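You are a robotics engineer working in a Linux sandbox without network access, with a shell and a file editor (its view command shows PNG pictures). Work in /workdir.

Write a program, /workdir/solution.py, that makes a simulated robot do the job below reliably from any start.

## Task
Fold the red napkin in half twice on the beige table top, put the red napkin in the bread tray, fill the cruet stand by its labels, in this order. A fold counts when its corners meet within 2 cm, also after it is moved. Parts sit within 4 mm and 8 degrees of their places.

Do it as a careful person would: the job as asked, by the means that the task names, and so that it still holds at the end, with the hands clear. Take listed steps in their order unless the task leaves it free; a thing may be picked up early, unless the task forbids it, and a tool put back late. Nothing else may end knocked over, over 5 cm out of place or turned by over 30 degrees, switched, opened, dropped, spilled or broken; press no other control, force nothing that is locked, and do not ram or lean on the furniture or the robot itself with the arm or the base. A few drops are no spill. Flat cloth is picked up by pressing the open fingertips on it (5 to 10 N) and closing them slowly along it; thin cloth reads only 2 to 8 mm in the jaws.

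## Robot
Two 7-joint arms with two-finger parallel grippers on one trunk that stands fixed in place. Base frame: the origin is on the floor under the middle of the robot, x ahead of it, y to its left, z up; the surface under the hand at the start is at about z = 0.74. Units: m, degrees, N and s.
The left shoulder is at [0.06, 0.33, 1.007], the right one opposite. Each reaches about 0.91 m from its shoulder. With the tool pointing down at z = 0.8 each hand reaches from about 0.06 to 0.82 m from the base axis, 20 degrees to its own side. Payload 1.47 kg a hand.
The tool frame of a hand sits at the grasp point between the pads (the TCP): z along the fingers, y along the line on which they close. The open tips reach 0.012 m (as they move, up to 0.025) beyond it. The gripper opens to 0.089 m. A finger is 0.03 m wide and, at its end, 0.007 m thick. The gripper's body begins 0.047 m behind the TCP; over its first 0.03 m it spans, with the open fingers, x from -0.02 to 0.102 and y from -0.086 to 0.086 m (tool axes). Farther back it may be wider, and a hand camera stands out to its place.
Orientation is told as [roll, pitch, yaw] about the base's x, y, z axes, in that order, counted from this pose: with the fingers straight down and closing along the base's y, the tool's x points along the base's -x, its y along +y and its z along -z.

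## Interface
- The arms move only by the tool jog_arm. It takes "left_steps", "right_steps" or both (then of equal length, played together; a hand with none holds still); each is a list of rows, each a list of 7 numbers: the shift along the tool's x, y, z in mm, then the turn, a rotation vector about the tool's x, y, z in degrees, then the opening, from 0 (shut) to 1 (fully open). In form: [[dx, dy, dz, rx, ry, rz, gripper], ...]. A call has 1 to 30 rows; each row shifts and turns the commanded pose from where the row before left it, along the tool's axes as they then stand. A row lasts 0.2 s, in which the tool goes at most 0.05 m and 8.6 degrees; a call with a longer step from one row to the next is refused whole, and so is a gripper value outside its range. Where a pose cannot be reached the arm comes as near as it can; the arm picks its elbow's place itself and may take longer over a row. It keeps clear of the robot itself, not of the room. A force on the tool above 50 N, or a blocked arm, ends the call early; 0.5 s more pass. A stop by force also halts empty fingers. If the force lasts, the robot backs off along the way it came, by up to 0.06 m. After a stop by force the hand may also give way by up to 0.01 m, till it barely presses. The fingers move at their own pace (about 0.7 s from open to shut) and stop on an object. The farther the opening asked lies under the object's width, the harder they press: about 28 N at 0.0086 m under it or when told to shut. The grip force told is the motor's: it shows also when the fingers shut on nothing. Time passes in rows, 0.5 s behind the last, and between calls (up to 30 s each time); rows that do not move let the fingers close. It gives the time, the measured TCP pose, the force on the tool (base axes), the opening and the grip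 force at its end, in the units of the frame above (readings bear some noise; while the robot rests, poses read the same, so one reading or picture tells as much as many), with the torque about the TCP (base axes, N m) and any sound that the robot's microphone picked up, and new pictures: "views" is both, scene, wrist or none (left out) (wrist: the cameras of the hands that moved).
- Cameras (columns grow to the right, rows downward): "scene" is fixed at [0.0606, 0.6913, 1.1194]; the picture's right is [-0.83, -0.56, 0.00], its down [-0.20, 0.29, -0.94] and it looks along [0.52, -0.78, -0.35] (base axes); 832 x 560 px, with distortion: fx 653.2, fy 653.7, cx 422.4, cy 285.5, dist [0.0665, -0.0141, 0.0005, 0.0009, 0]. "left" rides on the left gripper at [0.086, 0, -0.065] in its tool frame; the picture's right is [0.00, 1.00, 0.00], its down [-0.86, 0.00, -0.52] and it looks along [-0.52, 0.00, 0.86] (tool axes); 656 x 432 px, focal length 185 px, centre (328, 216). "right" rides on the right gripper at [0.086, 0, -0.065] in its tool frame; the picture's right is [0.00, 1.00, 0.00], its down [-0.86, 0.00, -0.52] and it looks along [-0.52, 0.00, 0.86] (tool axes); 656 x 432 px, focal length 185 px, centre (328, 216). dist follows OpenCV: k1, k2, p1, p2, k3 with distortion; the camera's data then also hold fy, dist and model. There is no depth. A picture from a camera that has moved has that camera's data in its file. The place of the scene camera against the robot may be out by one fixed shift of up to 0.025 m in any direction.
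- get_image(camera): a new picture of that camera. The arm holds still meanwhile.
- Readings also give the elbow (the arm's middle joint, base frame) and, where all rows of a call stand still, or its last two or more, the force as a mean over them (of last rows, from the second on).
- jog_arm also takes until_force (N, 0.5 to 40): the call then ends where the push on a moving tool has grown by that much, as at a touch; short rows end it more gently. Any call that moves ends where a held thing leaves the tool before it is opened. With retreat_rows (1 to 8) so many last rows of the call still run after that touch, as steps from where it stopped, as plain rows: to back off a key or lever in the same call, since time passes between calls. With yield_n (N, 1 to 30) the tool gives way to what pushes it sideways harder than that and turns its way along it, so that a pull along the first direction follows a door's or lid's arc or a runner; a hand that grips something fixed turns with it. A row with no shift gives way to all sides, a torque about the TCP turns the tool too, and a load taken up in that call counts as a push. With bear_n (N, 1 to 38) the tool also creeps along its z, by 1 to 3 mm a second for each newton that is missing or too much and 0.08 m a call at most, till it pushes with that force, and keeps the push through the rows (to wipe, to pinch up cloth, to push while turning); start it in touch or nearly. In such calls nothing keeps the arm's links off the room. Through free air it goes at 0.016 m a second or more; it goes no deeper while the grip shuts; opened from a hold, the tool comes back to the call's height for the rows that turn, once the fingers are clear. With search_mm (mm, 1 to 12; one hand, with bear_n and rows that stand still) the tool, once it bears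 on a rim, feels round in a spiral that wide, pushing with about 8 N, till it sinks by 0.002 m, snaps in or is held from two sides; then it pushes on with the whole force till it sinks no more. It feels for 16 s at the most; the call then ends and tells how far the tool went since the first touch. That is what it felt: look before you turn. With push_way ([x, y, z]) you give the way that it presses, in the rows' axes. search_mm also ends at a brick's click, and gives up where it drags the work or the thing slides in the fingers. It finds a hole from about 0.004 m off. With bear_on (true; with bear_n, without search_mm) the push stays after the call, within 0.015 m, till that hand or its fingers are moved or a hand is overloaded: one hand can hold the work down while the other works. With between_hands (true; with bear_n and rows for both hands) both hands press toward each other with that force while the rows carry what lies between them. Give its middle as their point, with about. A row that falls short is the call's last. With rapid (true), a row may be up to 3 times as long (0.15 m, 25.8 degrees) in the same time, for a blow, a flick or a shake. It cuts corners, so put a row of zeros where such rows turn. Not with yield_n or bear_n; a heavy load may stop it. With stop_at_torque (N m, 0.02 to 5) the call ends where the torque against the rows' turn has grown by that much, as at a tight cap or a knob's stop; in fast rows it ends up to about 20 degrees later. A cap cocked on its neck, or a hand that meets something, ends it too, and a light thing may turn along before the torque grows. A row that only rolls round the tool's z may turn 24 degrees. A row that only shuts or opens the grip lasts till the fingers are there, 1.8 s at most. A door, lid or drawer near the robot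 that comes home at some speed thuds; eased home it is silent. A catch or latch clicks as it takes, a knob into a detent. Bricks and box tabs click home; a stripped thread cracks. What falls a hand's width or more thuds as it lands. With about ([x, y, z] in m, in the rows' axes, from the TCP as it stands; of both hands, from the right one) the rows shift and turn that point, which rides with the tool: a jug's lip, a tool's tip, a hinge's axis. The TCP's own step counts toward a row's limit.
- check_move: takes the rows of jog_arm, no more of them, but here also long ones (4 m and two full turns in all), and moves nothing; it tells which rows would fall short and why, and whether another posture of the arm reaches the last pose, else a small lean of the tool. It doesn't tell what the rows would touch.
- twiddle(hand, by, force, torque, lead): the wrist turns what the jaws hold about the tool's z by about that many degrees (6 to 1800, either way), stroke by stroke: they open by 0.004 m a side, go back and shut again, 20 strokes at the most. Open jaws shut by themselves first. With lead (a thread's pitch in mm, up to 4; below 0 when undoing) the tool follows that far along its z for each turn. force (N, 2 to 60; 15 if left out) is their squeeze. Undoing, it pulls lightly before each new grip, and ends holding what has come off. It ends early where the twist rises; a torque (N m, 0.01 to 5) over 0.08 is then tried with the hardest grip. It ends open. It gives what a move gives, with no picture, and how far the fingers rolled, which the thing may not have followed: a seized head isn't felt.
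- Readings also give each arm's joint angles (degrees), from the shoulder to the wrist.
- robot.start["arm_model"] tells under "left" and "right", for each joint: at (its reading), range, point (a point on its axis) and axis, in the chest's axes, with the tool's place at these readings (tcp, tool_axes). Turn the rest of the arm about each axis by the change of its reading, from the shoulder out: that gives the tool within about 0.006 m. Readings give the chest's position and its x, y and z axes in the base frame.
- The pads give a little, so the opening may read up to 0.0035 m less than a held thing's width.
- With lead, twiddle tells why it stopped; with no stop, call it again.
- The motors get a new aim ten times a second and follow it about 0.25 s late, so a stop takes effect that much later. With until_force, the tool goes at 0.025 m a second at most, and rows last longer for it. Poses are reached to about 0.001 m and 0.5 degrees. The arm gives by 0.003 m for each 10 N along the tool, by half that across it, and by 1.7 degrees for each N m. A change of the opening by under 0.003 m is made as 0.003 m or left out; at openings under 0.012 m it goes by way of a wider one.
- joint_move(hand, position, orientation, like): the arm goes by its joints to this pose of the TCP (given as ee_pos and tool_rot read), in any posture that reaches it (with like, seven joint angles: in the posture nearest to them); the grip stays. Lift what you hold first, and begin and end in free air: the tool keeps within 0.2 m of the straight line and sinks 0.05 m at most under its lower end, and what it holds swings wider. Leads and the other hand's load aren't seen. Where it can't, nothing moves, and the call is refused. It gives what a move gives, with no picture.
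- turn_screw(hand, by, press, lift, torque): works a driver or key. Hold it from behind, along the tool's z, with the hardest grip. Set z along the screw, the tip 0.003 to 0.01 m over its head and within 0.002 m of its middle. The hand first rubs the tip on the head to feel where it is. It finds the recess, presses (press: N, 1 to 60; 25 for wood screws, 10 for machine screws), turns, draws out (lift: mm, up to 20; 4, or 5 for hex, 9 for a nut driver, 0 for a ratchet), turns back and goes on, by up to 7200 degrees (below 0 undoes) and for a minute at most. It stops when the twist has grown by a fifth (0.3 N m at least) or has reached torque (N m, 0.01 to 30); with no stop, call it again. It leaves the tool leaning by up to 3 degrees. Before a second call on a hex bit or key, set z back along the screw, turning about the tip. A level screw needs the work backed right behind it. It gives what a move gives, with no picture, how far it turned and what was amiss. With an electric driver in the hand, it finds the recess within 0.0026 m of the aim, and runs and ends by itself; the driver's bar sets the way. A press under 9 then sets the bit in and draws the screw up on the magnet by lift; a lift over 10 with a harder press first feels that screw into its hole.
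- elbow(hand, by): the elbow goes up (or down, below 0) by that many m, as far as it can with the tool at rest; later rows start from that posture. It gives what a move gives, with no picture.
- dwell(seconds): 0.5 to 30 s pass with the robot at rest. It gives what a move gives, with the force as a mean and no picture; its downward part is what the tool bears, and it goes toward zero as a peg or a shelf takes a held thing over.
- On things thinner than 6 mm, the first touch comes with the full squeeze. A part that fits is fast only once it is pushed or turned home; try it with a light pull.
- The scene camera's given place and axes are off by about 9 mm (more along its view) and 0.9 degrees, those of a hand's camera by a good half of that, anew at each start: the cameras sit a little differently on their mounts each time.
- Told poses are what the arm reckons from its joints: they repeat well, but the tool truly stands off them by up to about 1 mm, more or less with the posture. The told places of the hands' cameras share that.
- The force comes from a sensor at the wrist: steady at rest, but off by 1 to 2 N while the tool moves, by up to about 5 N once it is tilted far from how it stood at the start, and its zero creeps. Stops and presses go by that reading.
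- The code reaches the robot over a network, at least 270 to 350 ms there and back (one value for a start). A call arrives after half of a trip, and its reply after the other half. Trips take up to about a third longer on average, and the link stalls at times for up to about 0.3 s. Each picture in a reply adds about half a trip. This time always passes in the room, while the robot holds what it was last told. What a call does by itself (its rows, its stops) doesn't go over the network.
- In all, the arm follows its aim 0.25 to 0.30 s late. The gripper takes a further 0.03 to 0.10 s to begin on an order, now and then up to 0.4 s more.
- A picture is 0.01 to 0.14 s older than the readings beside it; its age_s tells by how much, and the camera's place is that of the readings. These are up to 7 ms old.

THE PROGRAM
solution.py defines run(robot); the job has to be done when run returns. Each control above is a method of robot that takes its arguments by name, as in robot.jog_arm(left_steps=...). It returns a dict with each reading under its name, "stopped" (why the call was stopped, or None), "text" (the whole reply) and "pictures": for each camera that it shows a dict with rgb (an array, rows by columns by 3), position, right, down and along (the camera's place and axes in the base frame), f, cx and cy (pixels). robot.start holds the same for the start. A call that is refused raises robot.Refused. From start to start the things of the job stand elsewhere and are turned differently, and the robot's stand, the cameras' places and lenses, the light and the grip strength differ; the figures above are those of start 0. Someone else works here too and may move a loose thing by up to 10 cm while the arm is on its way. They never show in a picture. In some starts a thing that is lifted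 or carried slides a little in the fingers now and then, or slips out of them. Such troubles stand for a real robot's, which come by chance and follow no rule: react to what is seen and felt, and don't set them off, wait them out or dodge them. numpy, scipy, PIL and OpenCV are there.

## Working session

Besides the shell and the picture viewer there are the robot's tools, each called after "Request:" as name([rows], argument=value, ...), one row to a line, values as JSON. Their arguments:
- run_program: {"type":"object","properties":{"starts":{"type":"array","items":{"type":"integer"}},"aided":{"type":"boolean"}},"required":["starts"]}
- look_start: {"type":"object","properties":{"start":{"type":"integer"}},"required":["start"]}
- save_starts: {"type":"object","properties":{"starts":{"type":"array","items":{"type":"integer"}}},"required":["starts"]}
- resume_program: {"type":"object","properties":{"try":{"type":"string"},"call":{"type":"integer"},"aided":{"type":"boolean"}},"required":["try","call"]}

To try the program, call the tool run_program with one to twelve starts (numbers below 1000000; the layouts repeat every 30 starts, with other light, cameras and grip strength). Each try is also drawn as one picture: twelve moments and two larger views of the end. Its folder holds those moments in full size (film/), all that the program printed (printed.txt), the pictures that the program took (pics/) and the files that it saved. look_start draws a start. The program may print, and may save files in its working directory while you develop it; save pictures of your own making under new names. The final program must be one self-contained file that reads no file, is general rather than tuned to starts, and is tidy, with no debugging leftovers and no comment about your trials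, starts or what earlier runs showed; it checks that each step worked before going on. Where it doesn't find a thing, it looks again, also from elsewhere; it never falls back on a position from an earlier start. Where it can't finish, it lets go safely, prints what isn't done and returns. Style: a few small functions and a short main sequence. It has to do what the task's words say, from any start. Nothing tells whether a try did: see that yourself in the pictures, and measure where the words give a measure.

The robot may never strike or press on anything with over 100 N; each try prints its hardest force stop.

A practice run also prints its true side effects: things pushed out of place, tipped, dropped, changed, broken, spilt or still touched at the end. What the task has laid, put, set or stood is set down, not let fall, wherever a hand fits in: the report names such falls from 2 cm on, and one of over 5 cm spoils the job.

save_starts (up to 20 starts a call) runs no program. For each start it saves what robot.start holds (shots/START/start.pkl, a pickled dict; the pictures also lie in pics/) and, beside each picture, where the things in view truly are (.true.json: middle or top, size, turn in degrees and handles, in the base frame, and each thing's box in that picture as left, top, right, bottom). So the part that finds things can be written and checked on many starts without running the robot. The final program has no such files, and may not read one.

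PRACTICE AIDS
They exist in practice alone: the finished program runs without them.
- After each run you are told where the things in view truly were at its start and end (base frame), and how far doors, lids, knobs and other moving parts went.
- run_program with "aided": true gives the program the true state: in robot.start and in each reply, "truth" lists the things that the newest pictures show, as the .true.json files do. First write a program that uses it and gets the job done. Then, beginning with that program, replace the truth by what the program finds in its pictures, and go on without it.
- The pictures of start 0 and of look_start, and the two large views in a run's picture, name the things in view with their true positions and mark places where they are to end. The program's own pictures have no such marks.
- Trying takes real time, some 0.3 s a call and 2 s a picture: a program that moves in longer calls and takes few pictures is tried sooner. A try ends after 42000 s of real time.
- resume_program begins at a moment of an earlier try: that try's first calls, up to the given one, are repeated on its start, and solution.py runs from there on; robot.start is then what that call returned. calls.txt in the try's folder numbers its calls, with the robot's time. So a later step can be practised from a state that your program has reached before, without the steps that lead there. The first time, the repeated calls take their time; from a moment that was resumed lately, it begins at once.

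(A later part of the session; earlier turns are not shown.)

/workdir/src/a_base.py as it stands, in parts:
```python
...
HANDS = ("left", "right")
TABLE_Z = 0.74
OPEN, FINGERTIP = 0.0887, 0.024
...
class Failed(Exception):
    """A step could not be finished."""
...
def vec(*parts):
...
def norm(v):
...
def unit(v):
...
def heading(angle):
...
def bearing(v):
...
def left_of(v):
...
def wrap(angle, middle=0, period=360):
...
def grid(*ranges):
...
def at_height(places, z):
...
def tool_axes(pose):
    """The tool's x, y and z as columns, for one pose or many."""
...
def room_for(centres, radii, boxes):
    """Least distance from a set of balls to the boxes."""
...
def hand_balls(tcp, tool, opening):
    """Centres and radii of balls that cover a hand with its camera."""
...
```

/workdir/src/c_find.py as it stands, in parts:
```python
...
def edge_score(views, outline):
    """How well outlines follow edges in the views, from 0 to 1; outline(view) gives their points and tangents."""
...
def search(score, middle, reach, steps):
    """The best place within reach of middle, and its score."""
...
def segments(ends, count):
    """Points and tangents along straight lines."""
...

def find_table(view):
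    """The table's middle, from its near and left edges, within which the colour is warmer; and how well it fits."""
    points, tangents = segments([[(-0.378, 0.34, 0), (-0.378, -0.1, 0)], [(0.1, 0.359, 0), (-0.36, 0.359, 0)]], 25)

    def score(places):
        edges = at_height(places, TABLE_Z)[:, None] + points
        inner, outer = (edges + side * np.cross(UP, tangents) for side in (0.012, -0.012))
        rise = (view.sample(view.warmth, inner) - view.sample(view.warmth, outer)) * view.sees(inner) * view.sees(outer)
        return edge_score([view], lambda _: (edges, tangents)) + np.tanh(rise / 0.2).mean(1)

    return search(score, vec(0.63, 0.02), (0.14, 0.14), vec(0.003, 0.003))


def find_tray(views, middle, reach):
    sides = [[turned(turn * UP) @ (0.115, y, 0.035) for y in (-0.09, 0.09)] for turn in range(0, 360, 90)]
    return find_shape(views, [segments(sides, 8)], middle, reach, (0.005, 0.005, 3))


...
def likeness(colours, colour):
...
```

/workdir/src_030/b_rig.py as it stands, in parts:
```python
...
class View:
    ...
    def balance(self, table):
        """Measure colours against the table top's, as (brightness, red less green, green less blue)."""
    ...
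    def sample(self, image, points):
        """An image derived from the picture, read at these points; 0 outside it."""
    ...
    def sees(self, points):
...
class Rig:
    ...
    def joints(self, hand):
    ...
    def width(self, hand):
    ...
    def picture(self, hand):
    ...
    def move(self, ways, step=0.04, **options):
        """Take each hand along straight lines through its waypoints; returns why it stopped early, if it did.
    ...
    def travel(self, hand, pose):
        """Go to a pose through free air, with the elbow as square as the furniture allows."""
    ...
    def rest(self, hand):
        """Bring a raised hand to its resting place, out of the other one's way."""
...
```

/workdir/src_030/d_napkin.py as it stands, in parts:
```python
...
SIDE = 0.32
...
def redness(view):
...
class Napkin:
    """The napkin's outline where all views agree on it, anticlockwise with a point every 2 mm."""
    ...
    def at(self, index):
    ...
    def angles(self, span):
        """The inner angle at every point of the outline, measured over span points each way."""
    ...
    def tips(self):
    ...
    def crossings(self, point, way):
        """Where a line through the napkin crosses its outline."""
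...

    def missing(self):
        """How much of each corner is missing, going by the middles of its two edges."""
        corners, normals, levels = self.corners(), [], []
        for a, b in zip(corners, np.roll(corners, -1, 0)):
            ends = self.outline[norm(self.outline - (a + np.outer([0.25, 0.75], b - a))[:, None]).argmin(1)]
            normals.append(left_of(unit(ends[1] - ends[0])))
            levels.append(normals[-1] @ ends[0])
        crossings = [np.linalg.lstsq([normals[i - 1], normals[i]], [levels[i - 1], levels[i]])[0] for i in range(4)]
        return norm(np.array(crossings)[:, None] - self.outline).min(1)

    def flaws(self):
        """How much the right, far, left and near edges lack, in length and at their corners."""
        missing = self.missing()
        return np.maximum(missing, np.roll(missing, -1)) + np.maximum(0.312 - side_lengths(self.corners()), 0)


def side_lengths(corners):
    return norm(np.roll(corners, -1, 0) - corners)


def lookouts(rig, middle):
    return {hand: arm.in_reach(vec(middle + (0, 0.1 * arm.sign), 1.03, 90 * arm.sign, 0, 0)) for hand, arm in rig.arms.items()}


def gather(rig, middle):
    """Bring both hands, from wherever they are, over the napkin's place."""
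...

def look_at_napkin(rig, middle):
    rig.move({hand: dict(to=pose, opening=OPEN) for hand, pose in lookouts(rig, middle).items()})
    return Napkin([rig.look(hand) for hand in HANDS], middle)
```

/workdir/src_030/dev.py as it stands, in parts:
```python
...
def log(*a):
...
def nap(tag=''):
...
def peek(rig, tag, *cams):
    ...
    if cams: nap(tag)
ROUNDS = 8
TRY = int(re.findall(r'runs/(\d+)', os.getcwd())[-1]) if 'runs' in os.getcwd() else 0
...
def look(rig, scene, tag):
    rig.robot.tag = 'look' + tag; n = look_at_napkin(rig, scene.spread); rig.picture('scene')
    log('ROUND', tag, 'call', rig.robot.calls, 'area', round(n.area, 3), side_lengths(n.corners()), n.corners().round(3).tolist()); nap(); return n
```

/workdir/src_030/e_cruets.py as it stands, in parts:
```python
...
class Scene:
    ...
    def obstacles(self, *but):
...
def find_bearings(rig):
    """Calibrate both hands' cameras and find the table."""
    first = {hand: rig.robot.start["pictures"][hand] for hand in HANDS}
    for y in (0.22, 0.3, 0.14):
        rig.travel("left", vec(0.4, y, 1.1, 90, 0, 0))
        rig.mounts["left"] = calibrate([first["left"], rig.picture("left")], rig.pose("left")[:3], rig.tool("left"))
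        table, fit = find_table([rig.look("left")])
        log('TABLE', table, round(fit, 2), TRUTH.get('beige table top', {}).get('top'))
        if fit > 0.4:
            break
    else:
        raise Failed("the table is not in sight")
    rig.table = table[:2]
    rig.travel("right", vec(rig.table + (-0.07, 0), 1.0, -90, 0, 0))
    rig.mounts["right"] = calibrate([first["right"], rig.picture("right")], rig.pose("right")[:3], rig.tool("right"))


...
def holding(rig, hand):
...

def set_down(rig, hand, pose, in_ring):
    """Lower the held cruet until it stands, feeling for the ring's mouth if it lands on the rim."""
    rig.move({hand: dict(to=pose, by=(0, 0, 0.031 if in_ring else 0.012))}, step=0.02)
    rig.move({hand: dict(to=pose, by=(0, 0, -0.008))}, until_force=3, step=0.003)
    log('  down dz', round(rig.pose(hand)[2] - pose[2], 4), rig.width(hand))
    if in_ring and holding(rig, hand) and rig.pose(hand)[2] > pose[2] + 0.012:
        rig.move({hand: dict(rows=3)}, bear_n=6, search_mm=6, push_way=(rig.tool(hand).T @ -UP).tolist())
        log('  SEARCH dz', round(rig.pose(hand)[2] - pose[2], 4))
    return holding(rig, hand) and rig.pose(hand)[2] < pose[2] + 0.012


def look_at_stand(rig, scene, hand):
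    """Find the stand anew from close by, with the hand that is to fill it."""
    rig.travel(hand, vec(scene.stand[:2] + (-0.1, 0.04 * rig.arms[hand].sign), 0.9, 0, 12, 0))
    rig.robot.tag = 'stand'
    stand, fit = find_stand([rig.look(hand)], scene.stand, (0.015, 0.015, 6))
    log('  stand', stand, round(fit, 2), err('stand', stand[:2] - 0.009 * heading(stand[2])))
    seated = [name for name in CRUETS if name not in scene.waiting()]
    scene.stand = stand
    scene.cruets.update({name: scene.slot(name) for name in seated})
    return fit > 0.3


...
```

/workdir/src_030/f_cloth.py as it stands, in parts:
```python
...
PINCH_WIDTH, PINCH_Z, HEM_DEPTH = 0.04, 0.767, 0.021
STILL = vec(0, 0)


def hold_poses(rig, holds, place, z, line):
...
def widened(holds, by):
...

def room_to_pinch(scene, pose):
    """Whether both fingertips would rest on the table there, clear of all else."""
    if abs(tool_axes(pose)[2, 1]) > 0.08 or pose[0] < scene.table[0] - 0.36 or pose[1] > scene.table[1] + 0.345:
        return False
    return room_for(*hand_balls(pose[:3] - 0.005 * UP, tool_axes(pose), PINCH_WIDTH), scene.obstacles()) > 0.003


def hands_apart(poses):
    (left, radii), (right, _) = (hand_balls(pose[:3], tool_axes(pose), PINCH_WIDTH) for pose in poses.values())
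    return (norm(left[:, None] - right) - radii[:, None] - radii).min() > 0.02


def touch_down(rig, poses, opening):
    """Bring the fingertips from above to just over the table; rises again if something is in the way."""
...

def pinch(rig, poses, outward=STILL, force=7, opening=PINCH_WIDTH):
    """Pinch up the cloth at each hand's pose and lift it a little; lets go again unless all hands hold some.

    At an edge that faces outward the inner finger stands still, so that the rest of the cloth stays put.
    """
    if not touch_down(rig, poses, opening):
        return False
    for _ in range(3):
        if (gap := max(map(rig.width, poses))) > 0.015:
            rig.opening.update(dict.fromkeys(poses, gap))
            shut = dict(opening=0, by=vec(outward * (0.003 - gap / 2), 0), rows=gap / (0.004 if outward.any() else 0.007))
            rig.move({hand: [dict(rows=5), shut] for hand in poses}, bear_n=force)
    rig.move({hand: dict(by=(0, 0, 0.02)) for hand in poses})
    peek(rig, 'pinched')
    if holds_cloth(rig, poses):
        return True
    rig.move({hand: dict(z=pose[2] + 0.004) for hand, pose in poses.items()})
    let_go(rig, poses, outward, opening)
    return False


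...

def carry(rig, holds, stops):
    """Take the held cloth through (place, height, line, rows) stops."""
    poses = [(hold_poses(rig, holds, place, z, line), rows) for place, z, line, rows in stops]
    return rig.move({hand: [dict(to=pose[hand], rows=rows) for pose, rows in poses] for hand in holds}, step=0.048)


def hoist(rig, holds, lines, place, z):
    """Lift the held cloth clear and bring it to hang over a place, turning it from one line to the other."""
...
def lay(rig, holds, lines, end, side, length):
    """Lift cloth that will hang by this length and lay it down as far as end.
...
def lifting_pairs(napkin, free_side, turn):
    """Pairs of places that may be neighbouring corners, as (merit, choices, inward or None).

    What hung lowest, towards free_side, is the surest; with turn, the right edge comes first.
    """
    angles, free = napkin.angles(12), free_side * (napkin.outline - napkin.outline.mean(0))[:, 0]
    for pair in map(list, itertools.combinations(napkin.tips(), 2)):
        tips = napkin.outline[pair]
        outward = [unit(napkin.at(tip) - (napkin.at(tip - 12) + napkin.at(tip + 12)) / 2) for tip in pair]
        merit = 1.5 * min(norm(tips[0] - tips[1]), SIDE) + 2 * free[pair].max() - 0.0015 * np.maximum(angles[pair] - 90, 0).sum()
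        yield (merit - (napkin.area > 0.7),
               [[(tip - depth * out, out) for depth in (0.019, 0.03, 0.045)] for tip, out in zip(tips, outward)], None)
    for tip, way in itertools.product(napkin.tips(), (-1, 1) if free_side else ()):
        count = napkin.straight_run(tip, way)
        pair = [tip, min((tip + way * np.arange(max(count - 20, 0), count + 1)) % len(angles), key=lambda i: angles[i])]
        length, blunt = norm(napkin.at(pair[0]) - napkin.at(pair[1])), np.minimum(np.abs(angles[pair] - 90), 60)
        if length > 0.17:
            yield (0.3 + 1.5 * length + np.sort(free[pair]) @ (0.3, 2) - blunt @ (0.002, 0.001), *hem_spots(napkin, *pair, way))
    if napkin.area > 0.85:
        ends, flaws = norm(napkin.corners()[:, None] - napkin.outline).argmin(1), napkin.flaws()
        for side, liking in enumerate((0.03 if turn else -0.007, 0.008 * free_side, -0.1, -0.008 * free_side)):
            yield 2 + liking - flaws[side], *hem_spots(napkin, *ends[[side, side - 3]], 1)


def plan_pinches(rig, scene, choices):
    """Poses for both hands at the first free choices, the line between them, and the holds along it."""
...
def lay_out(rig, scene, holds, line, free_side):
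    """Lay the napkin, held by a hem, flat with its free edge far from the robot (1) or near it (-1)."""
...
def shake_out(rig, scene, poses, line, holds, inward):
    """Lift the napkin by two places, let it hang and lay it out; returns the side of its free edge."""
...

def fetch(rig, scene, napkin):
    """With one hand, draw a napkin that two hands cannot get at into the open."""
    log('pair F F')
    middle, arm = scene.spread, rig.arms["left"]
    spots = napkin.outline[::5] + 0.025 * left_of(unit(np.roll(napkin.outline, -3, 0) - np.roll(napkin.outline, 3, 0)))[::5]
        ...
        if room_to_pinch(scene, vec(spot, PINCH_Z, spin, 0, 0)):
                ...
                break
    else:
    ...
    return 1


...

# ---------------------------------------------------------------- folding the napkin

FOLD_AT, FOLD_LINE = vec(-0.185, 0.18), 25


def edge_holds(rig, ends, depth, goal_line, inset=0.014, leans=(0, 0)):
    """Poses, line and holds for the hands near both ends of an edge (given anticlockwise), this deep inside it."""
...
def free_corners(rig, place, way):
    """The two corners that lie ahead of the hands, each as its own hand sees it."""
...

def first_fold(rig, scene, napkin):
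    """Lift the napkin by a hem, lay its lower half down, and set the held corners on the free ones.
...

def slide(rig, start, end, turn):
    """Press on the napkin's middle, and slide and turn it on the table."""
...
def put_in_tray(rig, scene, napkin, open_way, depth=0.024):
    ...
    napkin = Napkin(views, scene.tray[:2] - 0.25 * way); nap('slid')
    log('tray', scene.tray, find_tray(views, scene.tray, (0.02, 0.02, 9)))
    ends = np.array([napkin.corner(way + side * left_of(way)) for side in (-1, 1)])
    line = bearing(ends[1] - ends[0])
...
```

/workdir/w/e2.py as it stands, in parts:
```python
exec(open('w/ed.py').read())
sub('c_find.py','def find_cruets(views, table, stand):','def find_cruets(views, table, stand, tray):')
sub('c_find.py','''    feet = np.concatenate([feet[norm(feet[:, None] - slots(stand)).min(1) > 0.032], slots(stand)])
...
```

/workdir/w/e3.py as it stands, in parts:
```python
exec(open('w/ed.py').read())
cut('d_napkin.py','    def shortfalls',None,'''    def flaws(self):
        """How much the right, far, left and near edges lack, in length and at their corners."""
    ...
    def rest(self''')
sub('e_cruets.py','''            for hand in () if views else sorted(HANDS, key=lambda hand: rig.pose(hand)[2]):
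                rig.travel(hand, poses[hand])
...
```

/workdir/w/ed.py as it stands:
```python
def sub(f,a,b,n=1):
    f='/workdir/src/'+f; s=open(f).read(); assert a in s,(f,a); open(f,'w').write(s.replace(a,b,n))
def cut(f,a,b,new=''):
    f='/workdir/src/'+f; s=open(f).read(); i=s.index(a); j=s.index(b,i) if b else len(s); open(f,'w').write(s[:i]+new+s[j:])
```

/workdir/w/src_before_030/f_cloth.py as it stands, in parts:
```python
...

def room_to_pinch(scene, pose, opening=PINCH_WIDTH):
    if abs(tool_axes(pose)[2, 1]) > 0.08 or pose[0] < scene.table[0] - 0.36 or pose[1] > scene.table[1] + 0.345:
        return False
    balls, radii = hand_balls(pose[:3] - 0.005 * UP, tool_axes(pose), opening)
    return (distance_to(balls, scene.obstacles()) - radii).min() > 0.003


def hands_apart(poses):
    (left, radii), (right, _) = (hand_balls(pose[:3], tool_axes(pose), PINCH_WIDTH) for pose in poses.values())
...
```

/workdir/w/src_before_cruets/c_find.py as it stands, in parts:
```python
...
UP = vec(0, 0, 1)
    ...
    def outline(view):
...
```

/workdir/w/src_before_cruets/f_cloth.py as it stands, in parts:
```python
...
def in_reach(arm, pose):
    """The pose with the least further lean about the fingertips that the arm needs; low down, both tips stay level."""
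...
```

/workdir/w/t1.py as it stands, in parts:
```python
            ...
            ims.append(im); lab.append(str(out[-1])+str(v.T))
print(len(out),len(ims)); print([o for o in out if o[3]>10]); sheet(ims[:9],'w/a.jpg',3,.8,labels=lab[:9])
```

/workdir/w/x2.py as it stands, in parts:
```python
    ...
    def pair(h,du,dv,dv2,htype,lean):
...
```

View /workdir/w/a.jpg

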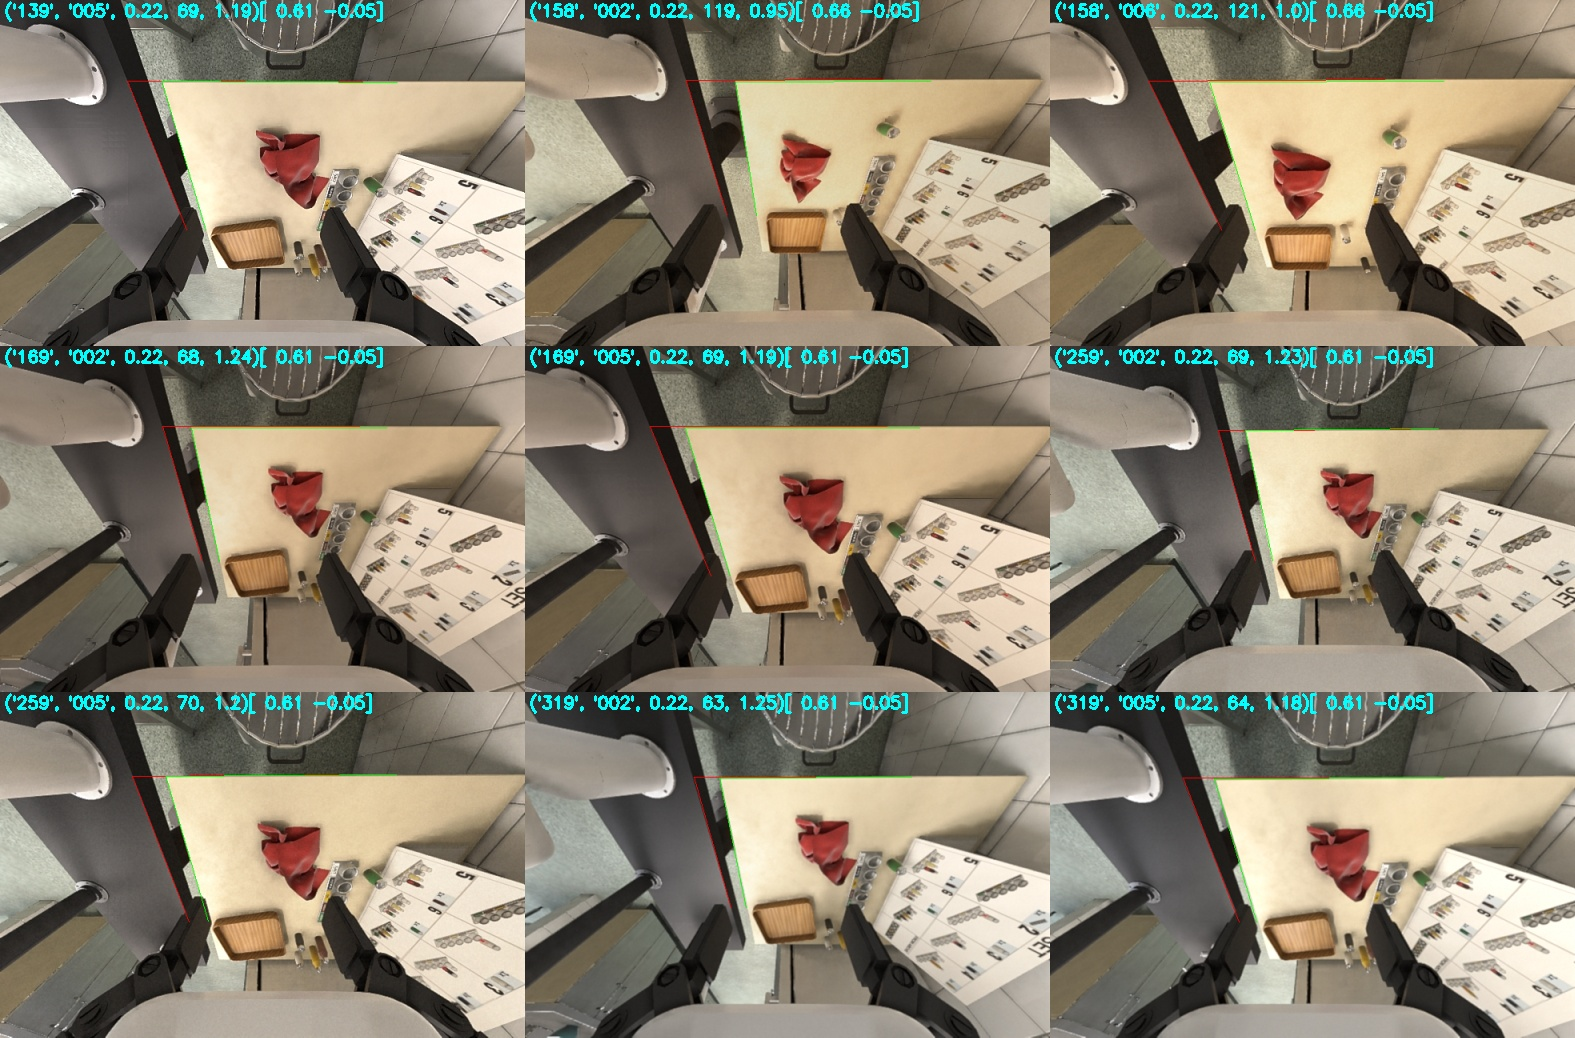

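```bash
cd /workdir; cat > w/e1.py <<'EOF'
exec(open('w/ed.py').read())
cut('c_find.py','def find_table','def find_tray','''def find_table(view):
    """The table's middle, from the near and left edges of its colour, and how well it fits there."""
    points, tangents = segments([[(-0.378, 0.34, 0), (-0.378, -0.1, 0)], [(0.1, 0.359, 0), (-0.36, 0.359, 0)]], 25)
    beige = np.float32(likeness(view.balance(vec(0.66, 0.05)).colours, vec(0, 0, 0)))

    def score(places):
        edges = at_height(places, TABLE_Z)[:, None] + points
        inner, outer = (edges + side * np.cross(UP, tangents) for side in (0.008, -0.008))
        contrast = (view.sample(beige, inner) - view.sample(beige, outer)) * view.sees(inner) * view.sees(outer)
        return contrast.mean(1) + 0.5 * edge_score([view], lambda _: (edges, tangents))

    return search(score, vec(0.63, 0.02), (0.14, 0.14), vec(0.003, 0.003))


''')
EOF
python3 w/e1.py; echo "print(sorted(o[4] for o in out)[:10], sorted(o[3] for o in out)[-10:])" >> w/t1.py; sed -i 's/; sheet(ims/\nif ims: sheet(ims/' w/t1.py; python3 w/t1.py
```

```text
108 14
[('158', '002', 0.22, 88, 0.89), ('379', '002', 0.22, 38, 0.65), ('600', '002', 0.22, 87, 0.74), ('600', '003', 0.22, 86, 0.75), ('605', '002', 0.22, 144, 0.71), ('619', '002', 0.22, 39, 0.7), ('625', '002', 0.22, 40, 0.59), ('628', '003', 0.22, 36, 0.81), ('632', '002', 0.22, 38, 0.71), ('632', '003', 0.22, 39, 0.7), ('633', '003', 0.22, 89, 0.65), ('652', '002', 0.22, 107, 0.4), ('652', '003', 0.22, 106, 0.41), ('655', '003', 0.22, 37, 0.72)]
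[0.4, 0.41, 0.59, 0.65, 0.65, 0.65, 0.68, 0.7, 0.7, 0.71] [39, 39, 40, 86, 87, 88, 89, 106, 107, 144]
```

View /workdir/w/a.jpg

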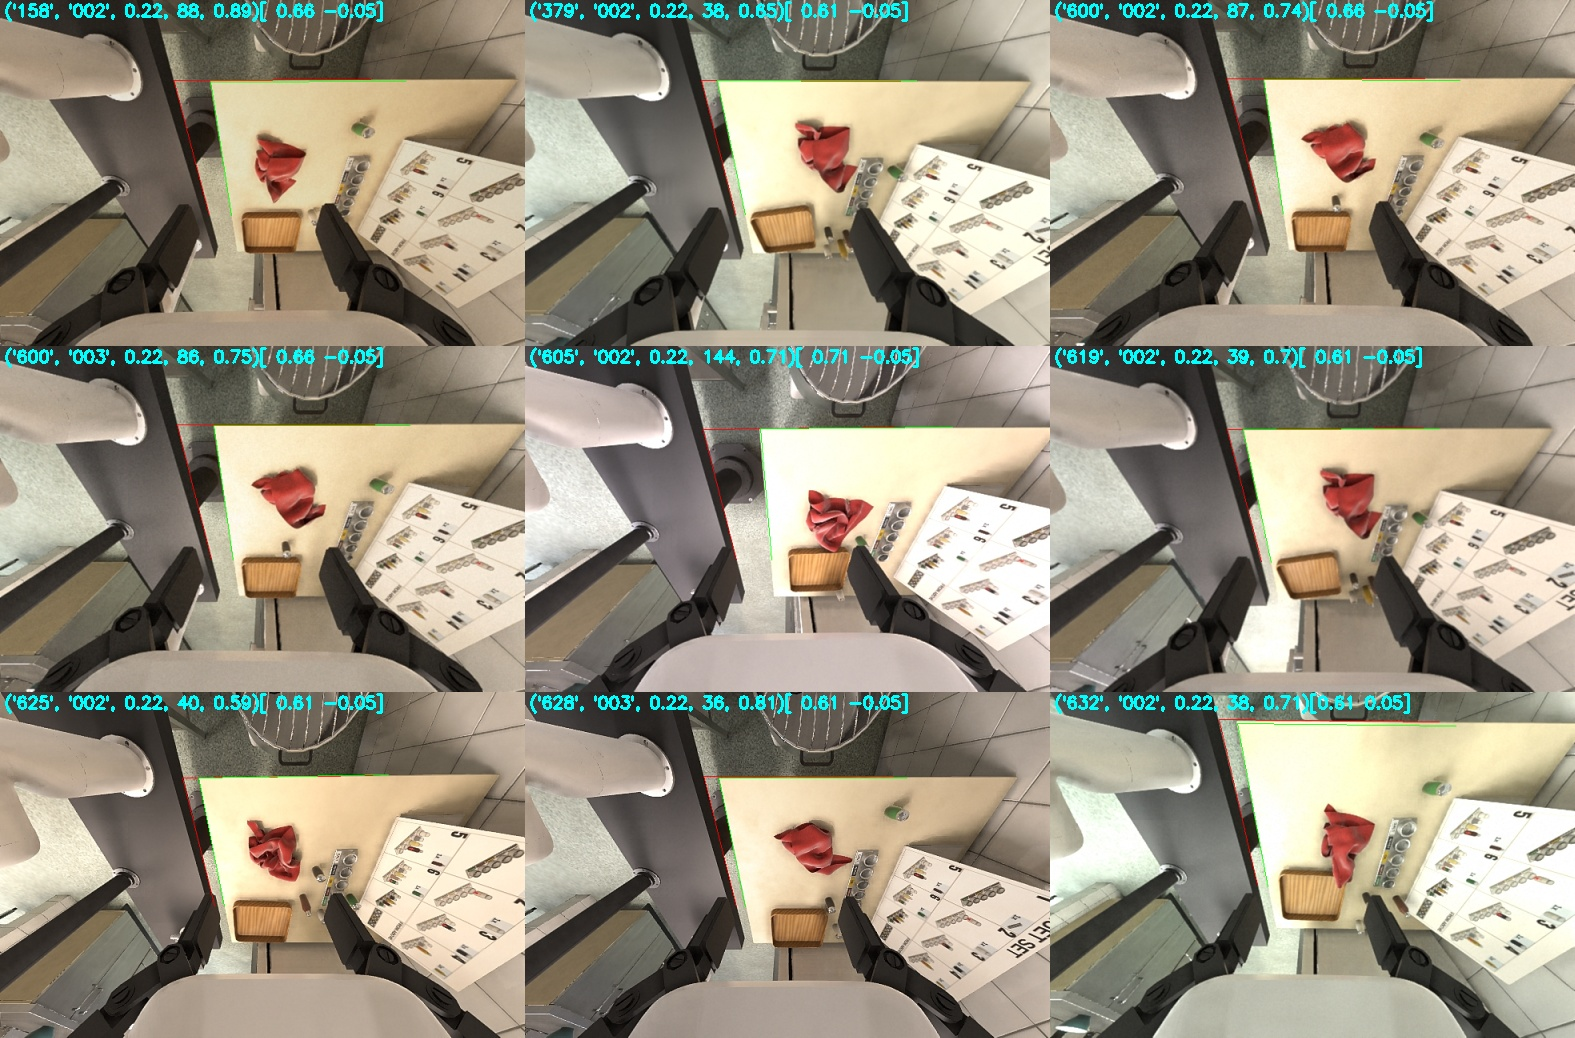

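```bash
cd /workdir; cat > w/e1.py <<'EOF'
exec(open('w/ed.py').read())
cut('c_find.py','def find_table','def find_tray','''def find_table(view):
    """The table's middle, from its near and left edges and the light top within them, and how well it fits there."""
    points, tangents = segments([[(-0.378, 0.34, 0), (-0.378, -0.03, 0)], [(0.1, 0.359, 0), (-0.37, 0.359, 0)]], 25)
    within = np.concatenate([points + depth * np.cross(UP, tangents) for depth in (0.008, 0.02)])
    dark = np.clip(-2 * view.balance(vec(0.66, 0.05)).colours[..., 0] - 0.4, 0, 1) * view.clear

    def score(places):
        middles = at_height(places, TABLE_Z)[:, None]
        return edge_score([view], lambda _: (middles + points, tangents)) - 2 * view.sample(dark, middles + within).mean(1)

    return search(score, vec(0.63, 0.02), (0.14, 0.14), vec(0.003, 0.003))


''')
EOF
python3 w/e1.py; python3 w/t1.py
```

```text
108 0
[]
[0.55, 0.55, 0.67, 0.69, 0.71, 0.73, 0.73, 0.74, 0.74, 0.74] [5, 5, 5, 6, 7, 7, 7, 8, 8, 9]
```

```bash
cd /workdir; cat > w/e2.py <<'EOF'
exec(open('w/ed.py').read())
sub('e_cruets.py','''find_table([rig.look("left")])''','''find_table(rig.look("left"))''')
sub('e_cruets.py','''        if fit > 0.4:
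            break
    else:
        raise Failed("the table''','''        if fit > 0.45:
            break
    else:
        raise Failed("the table''')
sub('e_cruets.py','rig.table = table[:2]','rig.table = table')
cut('e_cruets.py','def set_down','def look_at_stand','''def set_down(rig, hand, pose, in_ring):
    """Lower the held cruet until it stands; where it lands on the ring's rim, lift it and try again close by."""
    if rig.pose(hand)[2] > pose[2] + 0.055:
        rig.move({hand: dict(to=pose, by=(0, 0, 0.05))}, step=0.02)
    for shift in [vec(0, 0), *0.0025 * heading(np.arange(0, 360, 60)), *0.0045 * heading(np.arange(0, 360, 45))]:
        rig.move({hand: [dict(to=pose[:2] + shift), dict(z=pose[2] - 0.008)]}, until_force=3, step=0.004)
        gap = rig.pose(hand)[2] - pose[2]
        log('  down dz', shift, round(gap, 4), rig.width(hand))
        if not (in_ring and holding(rig, hand) and 0.0145 < gap < 0.0215):
            break
        rig.move({hand: dict(by=(0, 0, 0.006))})
    return holding(rig, hand) and gap < (0.0145 if in_ring else 0.04)


''')
# ---- napkin
cut('d_napkin.py','    def missing(self):','    def flaws','''    def square(self):
        """Where the four corners belong, going by the middles of the edges."""
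        corners, normals, levels = self.corners(), [], []
        for a, b in zip(corners, np.roll(corners, -1, 0)):
            ends = self.outline[norm(self.outline - (a + np.outer([0.25, 0.75], b - a))[:, None]).argmin(1)]
            normals.append(left_of(unit(ends[1] - ends[0])))
            levels.append(normals[-1] @ ends[0])
        return np.array([np.linalg.lstsq([normals[i - 1], normals[i]], [levels[i - 1], levels[i]])[0] for i in range(4)])

    def missing(self):
        """How much of each corner is crumpled or tucked away."""
        return norm(self.square()[:, None] - self.outline).min(1)

''')
sub('d_napkin.py','''def lookouts(''','''def overhang(view, point, way):
    """By how much the cloth on the table reaches beyond a point in this direction, within 2 cm."""
    offsets = grid(np.linspace(-0.015, 0.015, 7), np.linspace(-0.02, 0.02, 81))
    points = at_height(point + offsets @ [left_of(way), way], TABLE_Z + 0.002)
    covered = (view.sample(redness(view), points) > 0.25) | ~view.sees(points)
    return 0.04 * np.median(covered.reshape(7, -1).mean(1)) - 0.02


def lookouts(''')
cut('d_napkin.py','def look_at_napkin',None,'''def look_at_napkin(rig, middle):
    """See the napkin from above with both hands; an elbow that has wandered is set square again."""
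    poses = lookouts(rig, middle)
    rig.move({hand: dict(to=pose, opening=OPEN) for hand, pose in poses.items()})
    for hand in HANDS:
        if abs(rig.joints(hand)[2]) > 35:
            log('  ELBOW', hand, rig.joints(hand).round())
            rig.travel(hand, poses[hand])
    return Napkin([rig.look(hand) for hand in HANDS], middle)
''')
# ---- cloth
f='f_cloth.py'
sub(f,'STILL = vec(0, 0)\n','STILL, CHANCE = vec(0, 0), np.random.default_rng(0)\n')
cut(f,'def room_to_pinch','def hands_apart','''def room_to_pinch(scene, pose, opening=PINCH_WIDTH):
    """Whether both fingertips would rest on the table there, clear of all else."""
    if abs(tool_axes(pose)[2, 1]) > 0.08 or pose[0] < max(scene.table[0] - 0.36, 0.24) or pose[1] > scene.table[1] + 0.345:
        return False
    return room_for(*hand_balls(pose[:3] - 0.005 * UP, tool_axes(pose), opening), scene.obstacles()) > 0.003


''')
cut(f,'def pinch(','def carry','''def pinch(rig, poses, outward=STILL, force=7, opening=PINCH_WIDTH, doubled=None):
    """Pinch up the cloth at each hand's pose and lift it a little; lets go again unless all hands hold some.

    At an edge that faces outward the inner finger stands still, so that the rest of the cloth stays put.
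    The hand named as doubled has to catch two layers.
    """
    if not touch_down(rig, poses, opening):
        return False
    for _ in range(3):
        if (gap := max(map(rig.width, poses))) > 0.015:
            rig.opening.update(dict.fromkeys(poses, gap))
            shut = dict(opening=0, by=vec(outward * (0.003 - gap / 2), 0), rows=gap / (0.004 if outward.any() else 0.007))
            rig.move({hand: [dict(rows=5), shut] for hand in poses}, bear_n=force)
    rig.move({hand: dict(by=(0, 0, 0.02)) for hand in poses})
    peek(rig, 'pinched', *([doubled] if doubled else []))
    if holds_cloth(rig, poses) and (doubled is None or rig.width(doubled) > 0.0022):
        return True
    rig.move({hand: dict(z=pose[2] + 0.004) for hand, pose in poses.items()})
    let_go(rig, poses, outward, opening + 0.005)
    return False


def holds_cloth(rig, hands):
    return all(0.0006 < rig.width(hand) < 0.02 for hand in hands)


def let_go(rig, hands, way=None, opening=PINCH_WIDTH):
    """Open the fingers and rise. Given a way, one finger holds the cloth down and the other strokes it flat that way."""
    if way is None:
        rig.move({hand: dict(opening=opening, rows=3) for hand in hands})
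    else:
        stroke = dict(opening=opening, by=vec(way * (opening / 2 - 0.002), -1.3 * opening ** 2), rows=opening / 0.006)
        rig.move({hand: [dict(rows=5), stroke] for hand in hands}, bear_n=7)
    rig.move({hand: dict(by=(0, 0, 0.07), rows=3) for hand in hands})


def draw_taut(rig, holds, line, longest):
    """Part the hands until the hanging cloth is taut between them; returns the holds for that width."""
    def span():
        return norm(rig.pose("left")[:2] - rig.pose("right")[:2])

    rig.move({"right": dict(by=vec((span() - longest) * heading(line), 0))}, until_force=2.5, step=0.004)
    log('  taut', round(2 * holds["left"][0], 4), round(span(), 4), round(longest, 4))
    return widened(holds, span() - 0.004 - 2 * holds["left"][0])


''')
sub(f,'''        merit = 1.5 * min(norm(tips[0] - tips[1]), SIDE) + 2 * free[pair].max() - 0.0015 * np.maximum(angles[pair] - 90, 0).sum()
''','''        merit = (np.interp(norm(tips[0] - tips[1]), (0, SIDE, 0.34, 0.5), (0, 0.48, 0.48, 0)) + 2 * free[pair].max()
                 - 0.0015 * np.maximum(angles[pair] - 90, 0).sum())
''')
cut(f,'def fetch','# ---------------------------------------------------------------- folding','''def draw_out(rig, scene, pose):
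    """Lift the napkin with the left hand alone and lay it in the open."""
    rig.rest("right")
    if pinch(rig, {"left": pose}):
        lay(rig, {"left": (0, pose[3] - 90, 0)}, (90, 90), scene.spread + (-0.07, 0.03), -1, 0.24)
        let_go(rig, ["left"])
    gather(rig, scene.spread)
    return 1


def fetch(rig, scene, napkin):
    """Draw out a napkin that two hands cannot get at."""
    log('pair F F')
    spots = napkin.outline[::5] + 0.025 * left_of(unit(np.roll(napkin.outline, -3, 0) - np.roll(napkin.outline, 3, 0)))[::5]
    for spot, spin in itertools.product(sorted(spots, key=lambda spot: norm(spot - scene.spread + (0.1, -0.1))), (0, 45, -45, 90)):
        if room_to_pinch(scene, vec(spot, PINCH_Z, spin, 0, 0)):
            if room_to_pinch(scene, pose := rig.arms["left"].in_reach(vec(spot, PINCH_Z, spin, 0, 0))):
                return draw_out(rig, scene, pose)
    raise Failed("the napkin cannot be reached")


def smooth(rig, scene, napkin):
    """Stroke crumpled corners flat, outwards; tells whether there were any."""
    square, stroked = napkin.square(), False
    for corner, missing in zip(square, napkin.missing()):
        out = unit(corner - square.mean(0))
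        hand, start = HANDS[int(out[1] < 0)], corner - max(0.06, 2 * missing + 0.02) * out
        arm = rig.arms[hand]
        pose = arm.in_reach(vec(start, PINCH_Z, wrap(bearing(out) + 90, bearing(start - arm.shoulder[:2]), 180), 0, 0))
        if 0.008 < missing < 0.04 and room_to_pinch(scene, pose + vec(0.036 * out, 0, 0, 0, 0), 0.075):
            log('SMOOTH', hand, round(missing, 3), pose.round(2))
            if touch_down(rig, {hand: pose}, 0.004):
                let_go(rig, [hand], out, 0.075)
            rig.move({hand: dict(to=lookouts(rig, scene.spread)[hand], opening=OPEN)})
            stroked = True
    return stroked


def spread(rig, scene):
    """Work the napkin open until it lies flat."""
    free_side, best, flawed = 0, 0, 0
    for k in range(ROUNDS):
        released = np.array([rig.pose(hand)[:2] for hand in HANDS])
        napkin = look(rig, scene, str(k))
        if napkin.area > 0.85 and not napkin.is_flat() and smooth(rig, scene, napkin):
            napkin = look(rig, scene, str(k) + 's')
        if napkin.is_flat():
            return napkin
        stuck, best = napkin.area < min(best + 0.03, 0.8), max(best, napkin.area)
        flawed += napkin.area > 0.85

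        def liking(pair):
            again = all(norm(released - choices[0][0]).min() < 0.045 for choices in pair[1])
            return pair[0] + 0.08 * stuck * CHANCE.normal() - 0.3 * (again and napkin.area < 0.8)

        pairs = sorted(lifting_pairs(napkin, free_side, flawed % 3 == 0), key=liking, reverse=True)
        plan = next(((*plan, inward) for _, choices, inward in pairs if (plan := plan_pinches(rig, scene, choices))), None)
        free_side = (shake_out(rig, scene, *plan) if plan else fetch(rig, scene, napkin)) or free_side
    raise Failed("the napkin does not lie flat")


''')
sub('d_napkin.py','''

def side_lengths''','''
    def is_flat(self):
        return self.area > 0.9 and self.flaws().max() < 0.0125


def side_lengths''')
cut(f,'def first_fold','def slide','''def line_up(rig, holds, place, line, side):
    """Lower the held hem by steps, following the hem under it as that shifts; returns the place and line it ends at.

    The upper hem is to end a little short of the lower one, so that a finger can later catch both.
    """
    for height in (0.02, 0.01):
        carry(rig, holds, [(place, PINCH_Z + height, line, 5)])
        way, rig.robot.tag = side * heading(line - 90), f'laid{height}'
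        left, right = (overhang(rig.look(hand), place + (offset - 0.015 * np.sign(offset)) * heading(line)
                                + (FLAP + HEM_MARGINS[hand]) * way, way) for hand, (offset, _, _) in holds.items())
        log('  overhang', round(left, 4), round(right, 4), place, round(line, 2)); nap('lineup')
        place, line = place + (left + right) / 2 * way, line - side * np.degrees((left - right) / SIDE)
    carry(rig, holds, [(place, PINCH_Z + 0.004, line, 3)])
    return place, line


def first_fold(rig, scene, napkin):
    """Lift the napkin by a hem, lay its lower half down, and set the held corners on the free ones.

    Returns the way that the hems then face, or None if the napkin is still unfolded.
    """
    for ends in napkin.corners()[[[3, 0], [1, 2], [0, 1]]]:
        poses, line, holds = edge_holds(rig, ends, 0.024, FOLD_LINE)
        if all(room_to_pinch(scene, pose) for pose in poses.values()):
            break
    outward = -left_of(unit(ends[1] - ends[0]))
    log('pair', True, False, poses['left'].round(2), poses['right'].round(2))
    if not pinch(rig, poses, outward):
        return None
    side = np.sign(heading(line - 90) @ outward)
    way = side * heading(FOLD_LINE - 90)
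    hem = scene.table + FOLD_AT + SIDE / 4 * way
    for _ in range(2):
        hoist(rig, holds, (line, FOLD_LINE), hem + 0.025 * way, PINCH_Z + SIDE)
        holds, line = draw_taut(rig, holds, FOLD_LINE, SIDE - 0.005), FOLD_LINE
        carry(rig, holds, [(hem - back * way, PINCH_Z + height, line, rows) for back, height, rows in
                           ((-0.01, 0.289, 2), (0.06, 0.267, 3), (0.2, 0.141, 7), (0.195, 0.108, 2), (0.14, 0.085, 4))])
        rig.robot.tag = 'half'
        targets = free_corners(rig, hem - 0.14 * way, way)
        log('targets', targets.round(3).tolist(), 'span', round(norm(targets[0] - targets[1]), 3), (targets - hem) @ way); nap('half')
        if holds_cloth(rig, holds) and abs(norm(targets[0] - targets[1]) - SIDE) < 0.014 and np.ptp(targets @ way) < 0.025:
            break
    else:
        lay_out(rig, scene, holds, line, -side)
        return None
    line = wrap(bearing(targets[0] - targets[1]), FOLD_LINE)
    place = targets.mean(0) - 0.0045 * heading(line) - (FLAP + 0.005) * side * heading(line - 90)
    place, line = line_up(rig, holds, place, line, side)
    peek(rig, 'laid', *holds)
    way = side * heading(line - 90)
    let_go(rig, holds, way)
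    if VAR['iron']:
        peek(rig, 'unironed', *holds)
        if touch_down(rig, hold_poses(rig, widened(holds, -0.022), place - 0.004 * way, PINCH_Z + 0.002, line), 0.004):
            let_go(rig, holds, way, 0.052)
    return way


def middle_line(napkin, hem_way):
    """Both ends of the line that halves the doubled napkin, square to its hem; the end at the hem comes last."""
    along, middle = heading(wrap(bearing(hem_way) + 90, 0, 180)), napkin.outline.mean(0)
    near, far = (napkin.crossings(middle + end * along, hem_way)[1] for end in (-0.11, 0.11))
    along = unit(far - near)
    hem_way = left_of(along) * np.sign(left_of(along) @ hem_way)
    hem = (napkin.outline - near)[(napkin.outline - near) @ hem_way > -0.04] @ along
    return napkin.crossings(near + ((hem.min() + hem.max()) / 2 + 0.0045) * along, hem_way)


def second_fold(rig, scene, napkin, hem_way):
    """Pinch up both layers along their middle, so that the halves hang together, and lay them down.

    Returns the way that the open end then faces, or None if the layers could not be caught.
    """
    ends, hem_hand, opening = middle_line(napkin, hem_way), HANDS[int(hem_way[1] < 0)], VAR['opening']
    hem_way, leans = unit(ends[1] - ends[0]), (-13, 8) if hem_hand == "left" else (-3, 13)
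    poses, line, holds = edge_holds(rig, ends, 0, bearing(hem_way) % 180, 0.019, leans)
    rig.move({hand: dict(to=pose, by=(0, 0, 0.08)) for hand, pose in poses.items()})
    rig.robot.tag = 'hover'
    more = overhang(rig.look(hem_hand), ends[1], hem_way)
    ends[1] += np.clip(more, -0.008, 0.008) * hem_way
    poses, line, holds = edge_holds(rig, ends, 0, line, 0.019, leans)
    log('MID', hem_hand, ends.round(4).tolist(), round(more, 4), {h: p.round(3).tolist() for h, p in poses.items()})
    if not pinch(rig, poses, STILL, 10, opening, hem_hand):
        return None
    rig.move({hand: dict(by=(0, 0, 0.025)) for hand in holds}); peek(rig, 'mid', *holds, 'scene')
    along, touch = heading(line - 90), PINCH_Z + SIDE / 2 - opening / 2
    end = scene.table + FOLD_AT - 0.075 * along
    hoist(rig, holds, (line, line), end + 0.21 * along, touch + 0.03)
    carry(rig, holds, [(end + ahead * along, z, line, rows) for ahead, z, rows in
                       ((0.19, touch, 2), (0.14, touch - 0.015, 2), (0.085, touch - 0.055, 3), (0.015, PINCH_Z + 0.02, 5),
                        (0, PINCH_Z + 0.006, 2))])
    peek(rig, 'lay', *holds)
    let_go(rig, holds, opening=0.03)
    return along


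''')
sub(f,'FOLD_AT, FOLD_LINE = vec(-0.185, 0.18), 25\n','FOLD_AT, FOLD_LINE = vec(-0.185, 0.18), 25\nFLAP, HEM_MARGINS = 0.036, {"left": 0.006, "right": 0.011}\n')
sub(f,'''    log('tray', scene.tray, find_tray(views, scene.tray, (0.02, 0.02, 9)))
''','''    tray, fit = find_tray(views, scene.tray, (0.02, 0.02, 9))
    log('tray', scene.tray, tray, fit)
    if fit > 0.4:
        scene.tray = tray
''')
sub('dev.py','''rig.robot.tag = 'look' + tag; n = look_at_napkin(rig, scene.spread); rig.picture('scene')
    log('ROUND', tag, 'call', rig.robot.calls, 'area', round(n.area, 3), side_lengths(n.corners()), n.corners().round(3).tolist()); nap(); return n''',
'''rig.robot.tag = 'look' + tag; n = look_at_napkin(rig, scene.spread)
    log('ROUND', tag, 'call', rig.robot.calls, 'area', round(n.area, 3), side_lengths(n.corners()), n.missing(), 't', rig.reading['time'], 'wall', round(time.time() - _t0)); nap()
    if time.time() - _t0 > WALL and tag[0] != 'F': raise Failed('wall cap')
    return n
VAR = dict(iron=0, opening=.04); WALL = 1e9''')
sub('dev.py','ROUNDS = 8','ROUNDS = 20')
EOF
python3 w/e2.py; grep -n "hoist\|def carry" src/f_cloth.py | head; grep -h "pinched\|taut\|targets" runs/030_start639/log.txt | tail -8 | cut -c1-200
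```

```text
94:def carry(rig, holds, stops):
100:def hoist(rig, holds, lines, place, z):
115:    hoist(rig, holds, lines, start - 0.03 * way, touch + 0.03)
319:        hoist(rig, holds, (line, FOLD_LINE), hem + 0.025 * way, PINCH_Z + SIDE)
373:    hoist(rig, holds, (line, line), end + 0.21 * along, touch + 0.03)
#143 t342.5 wall2732 pinched right [  0.357   0.003   0.782 -92.8    -0.01   -0.2  ] q [ 71.  15. -22. 133.  10.  33. 134.] F [-0.1, 0.1, -0.5] w 0.0024
#154 t371.3 wall2949 pinched left [ 0.361  0.315  0.784 92.1    0.104 -0.096] q [ -7.  -9.  11. 163.   4.  26.  92.] F [0.1, 0.1, 0.0] w 0.002
#154 t371.3 wall2949 pinched right [ 0.372  0.017  0.782 91.8    0.3    0.009] q [ 58.  17.  -9. 129.   5.  33. -47.] F [-0.5, 0.3, -0.3] w 0.0024
targets [[0.575, 0.31], [0.292, 0.177]] span 0.312 -0.015 [-0.003 -0.004]
#171 t409.7 wall3514 pinched left [  0.446   0.226   0.781 115.2    -0.085   0.181] q [  5.   8.  10. 144.  -3.  29. 132.] F [0.1, -0.2, 0.1] w 0.0032
#171 t409.7 wall3514 pinched right [  0.496   0.119   0.781 -64.614  -3.293   7.403] q [ 56.  42. -15.  90.  24.  48.  93.] F [-0.4, -0.3, -0.3] w 0.0043
#237 t540.3 wall5422 pinched left [ 0.432  0.007  0.78  -0.4    0.1   -0.001] q [ 39.  21.   2. 124.  -2.  35.  42.] F [0.3, 0.1, 0.1] w 0.006
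#237 t540.3 wall5422 pinched right [  0.141  -0.283   1.301 -59.9    -0.05    0.087] q [ 31. -45.  -0.  90.  -0. 135.  91.] F [-0.3, -0.3, 0.3] w 0.0888
```

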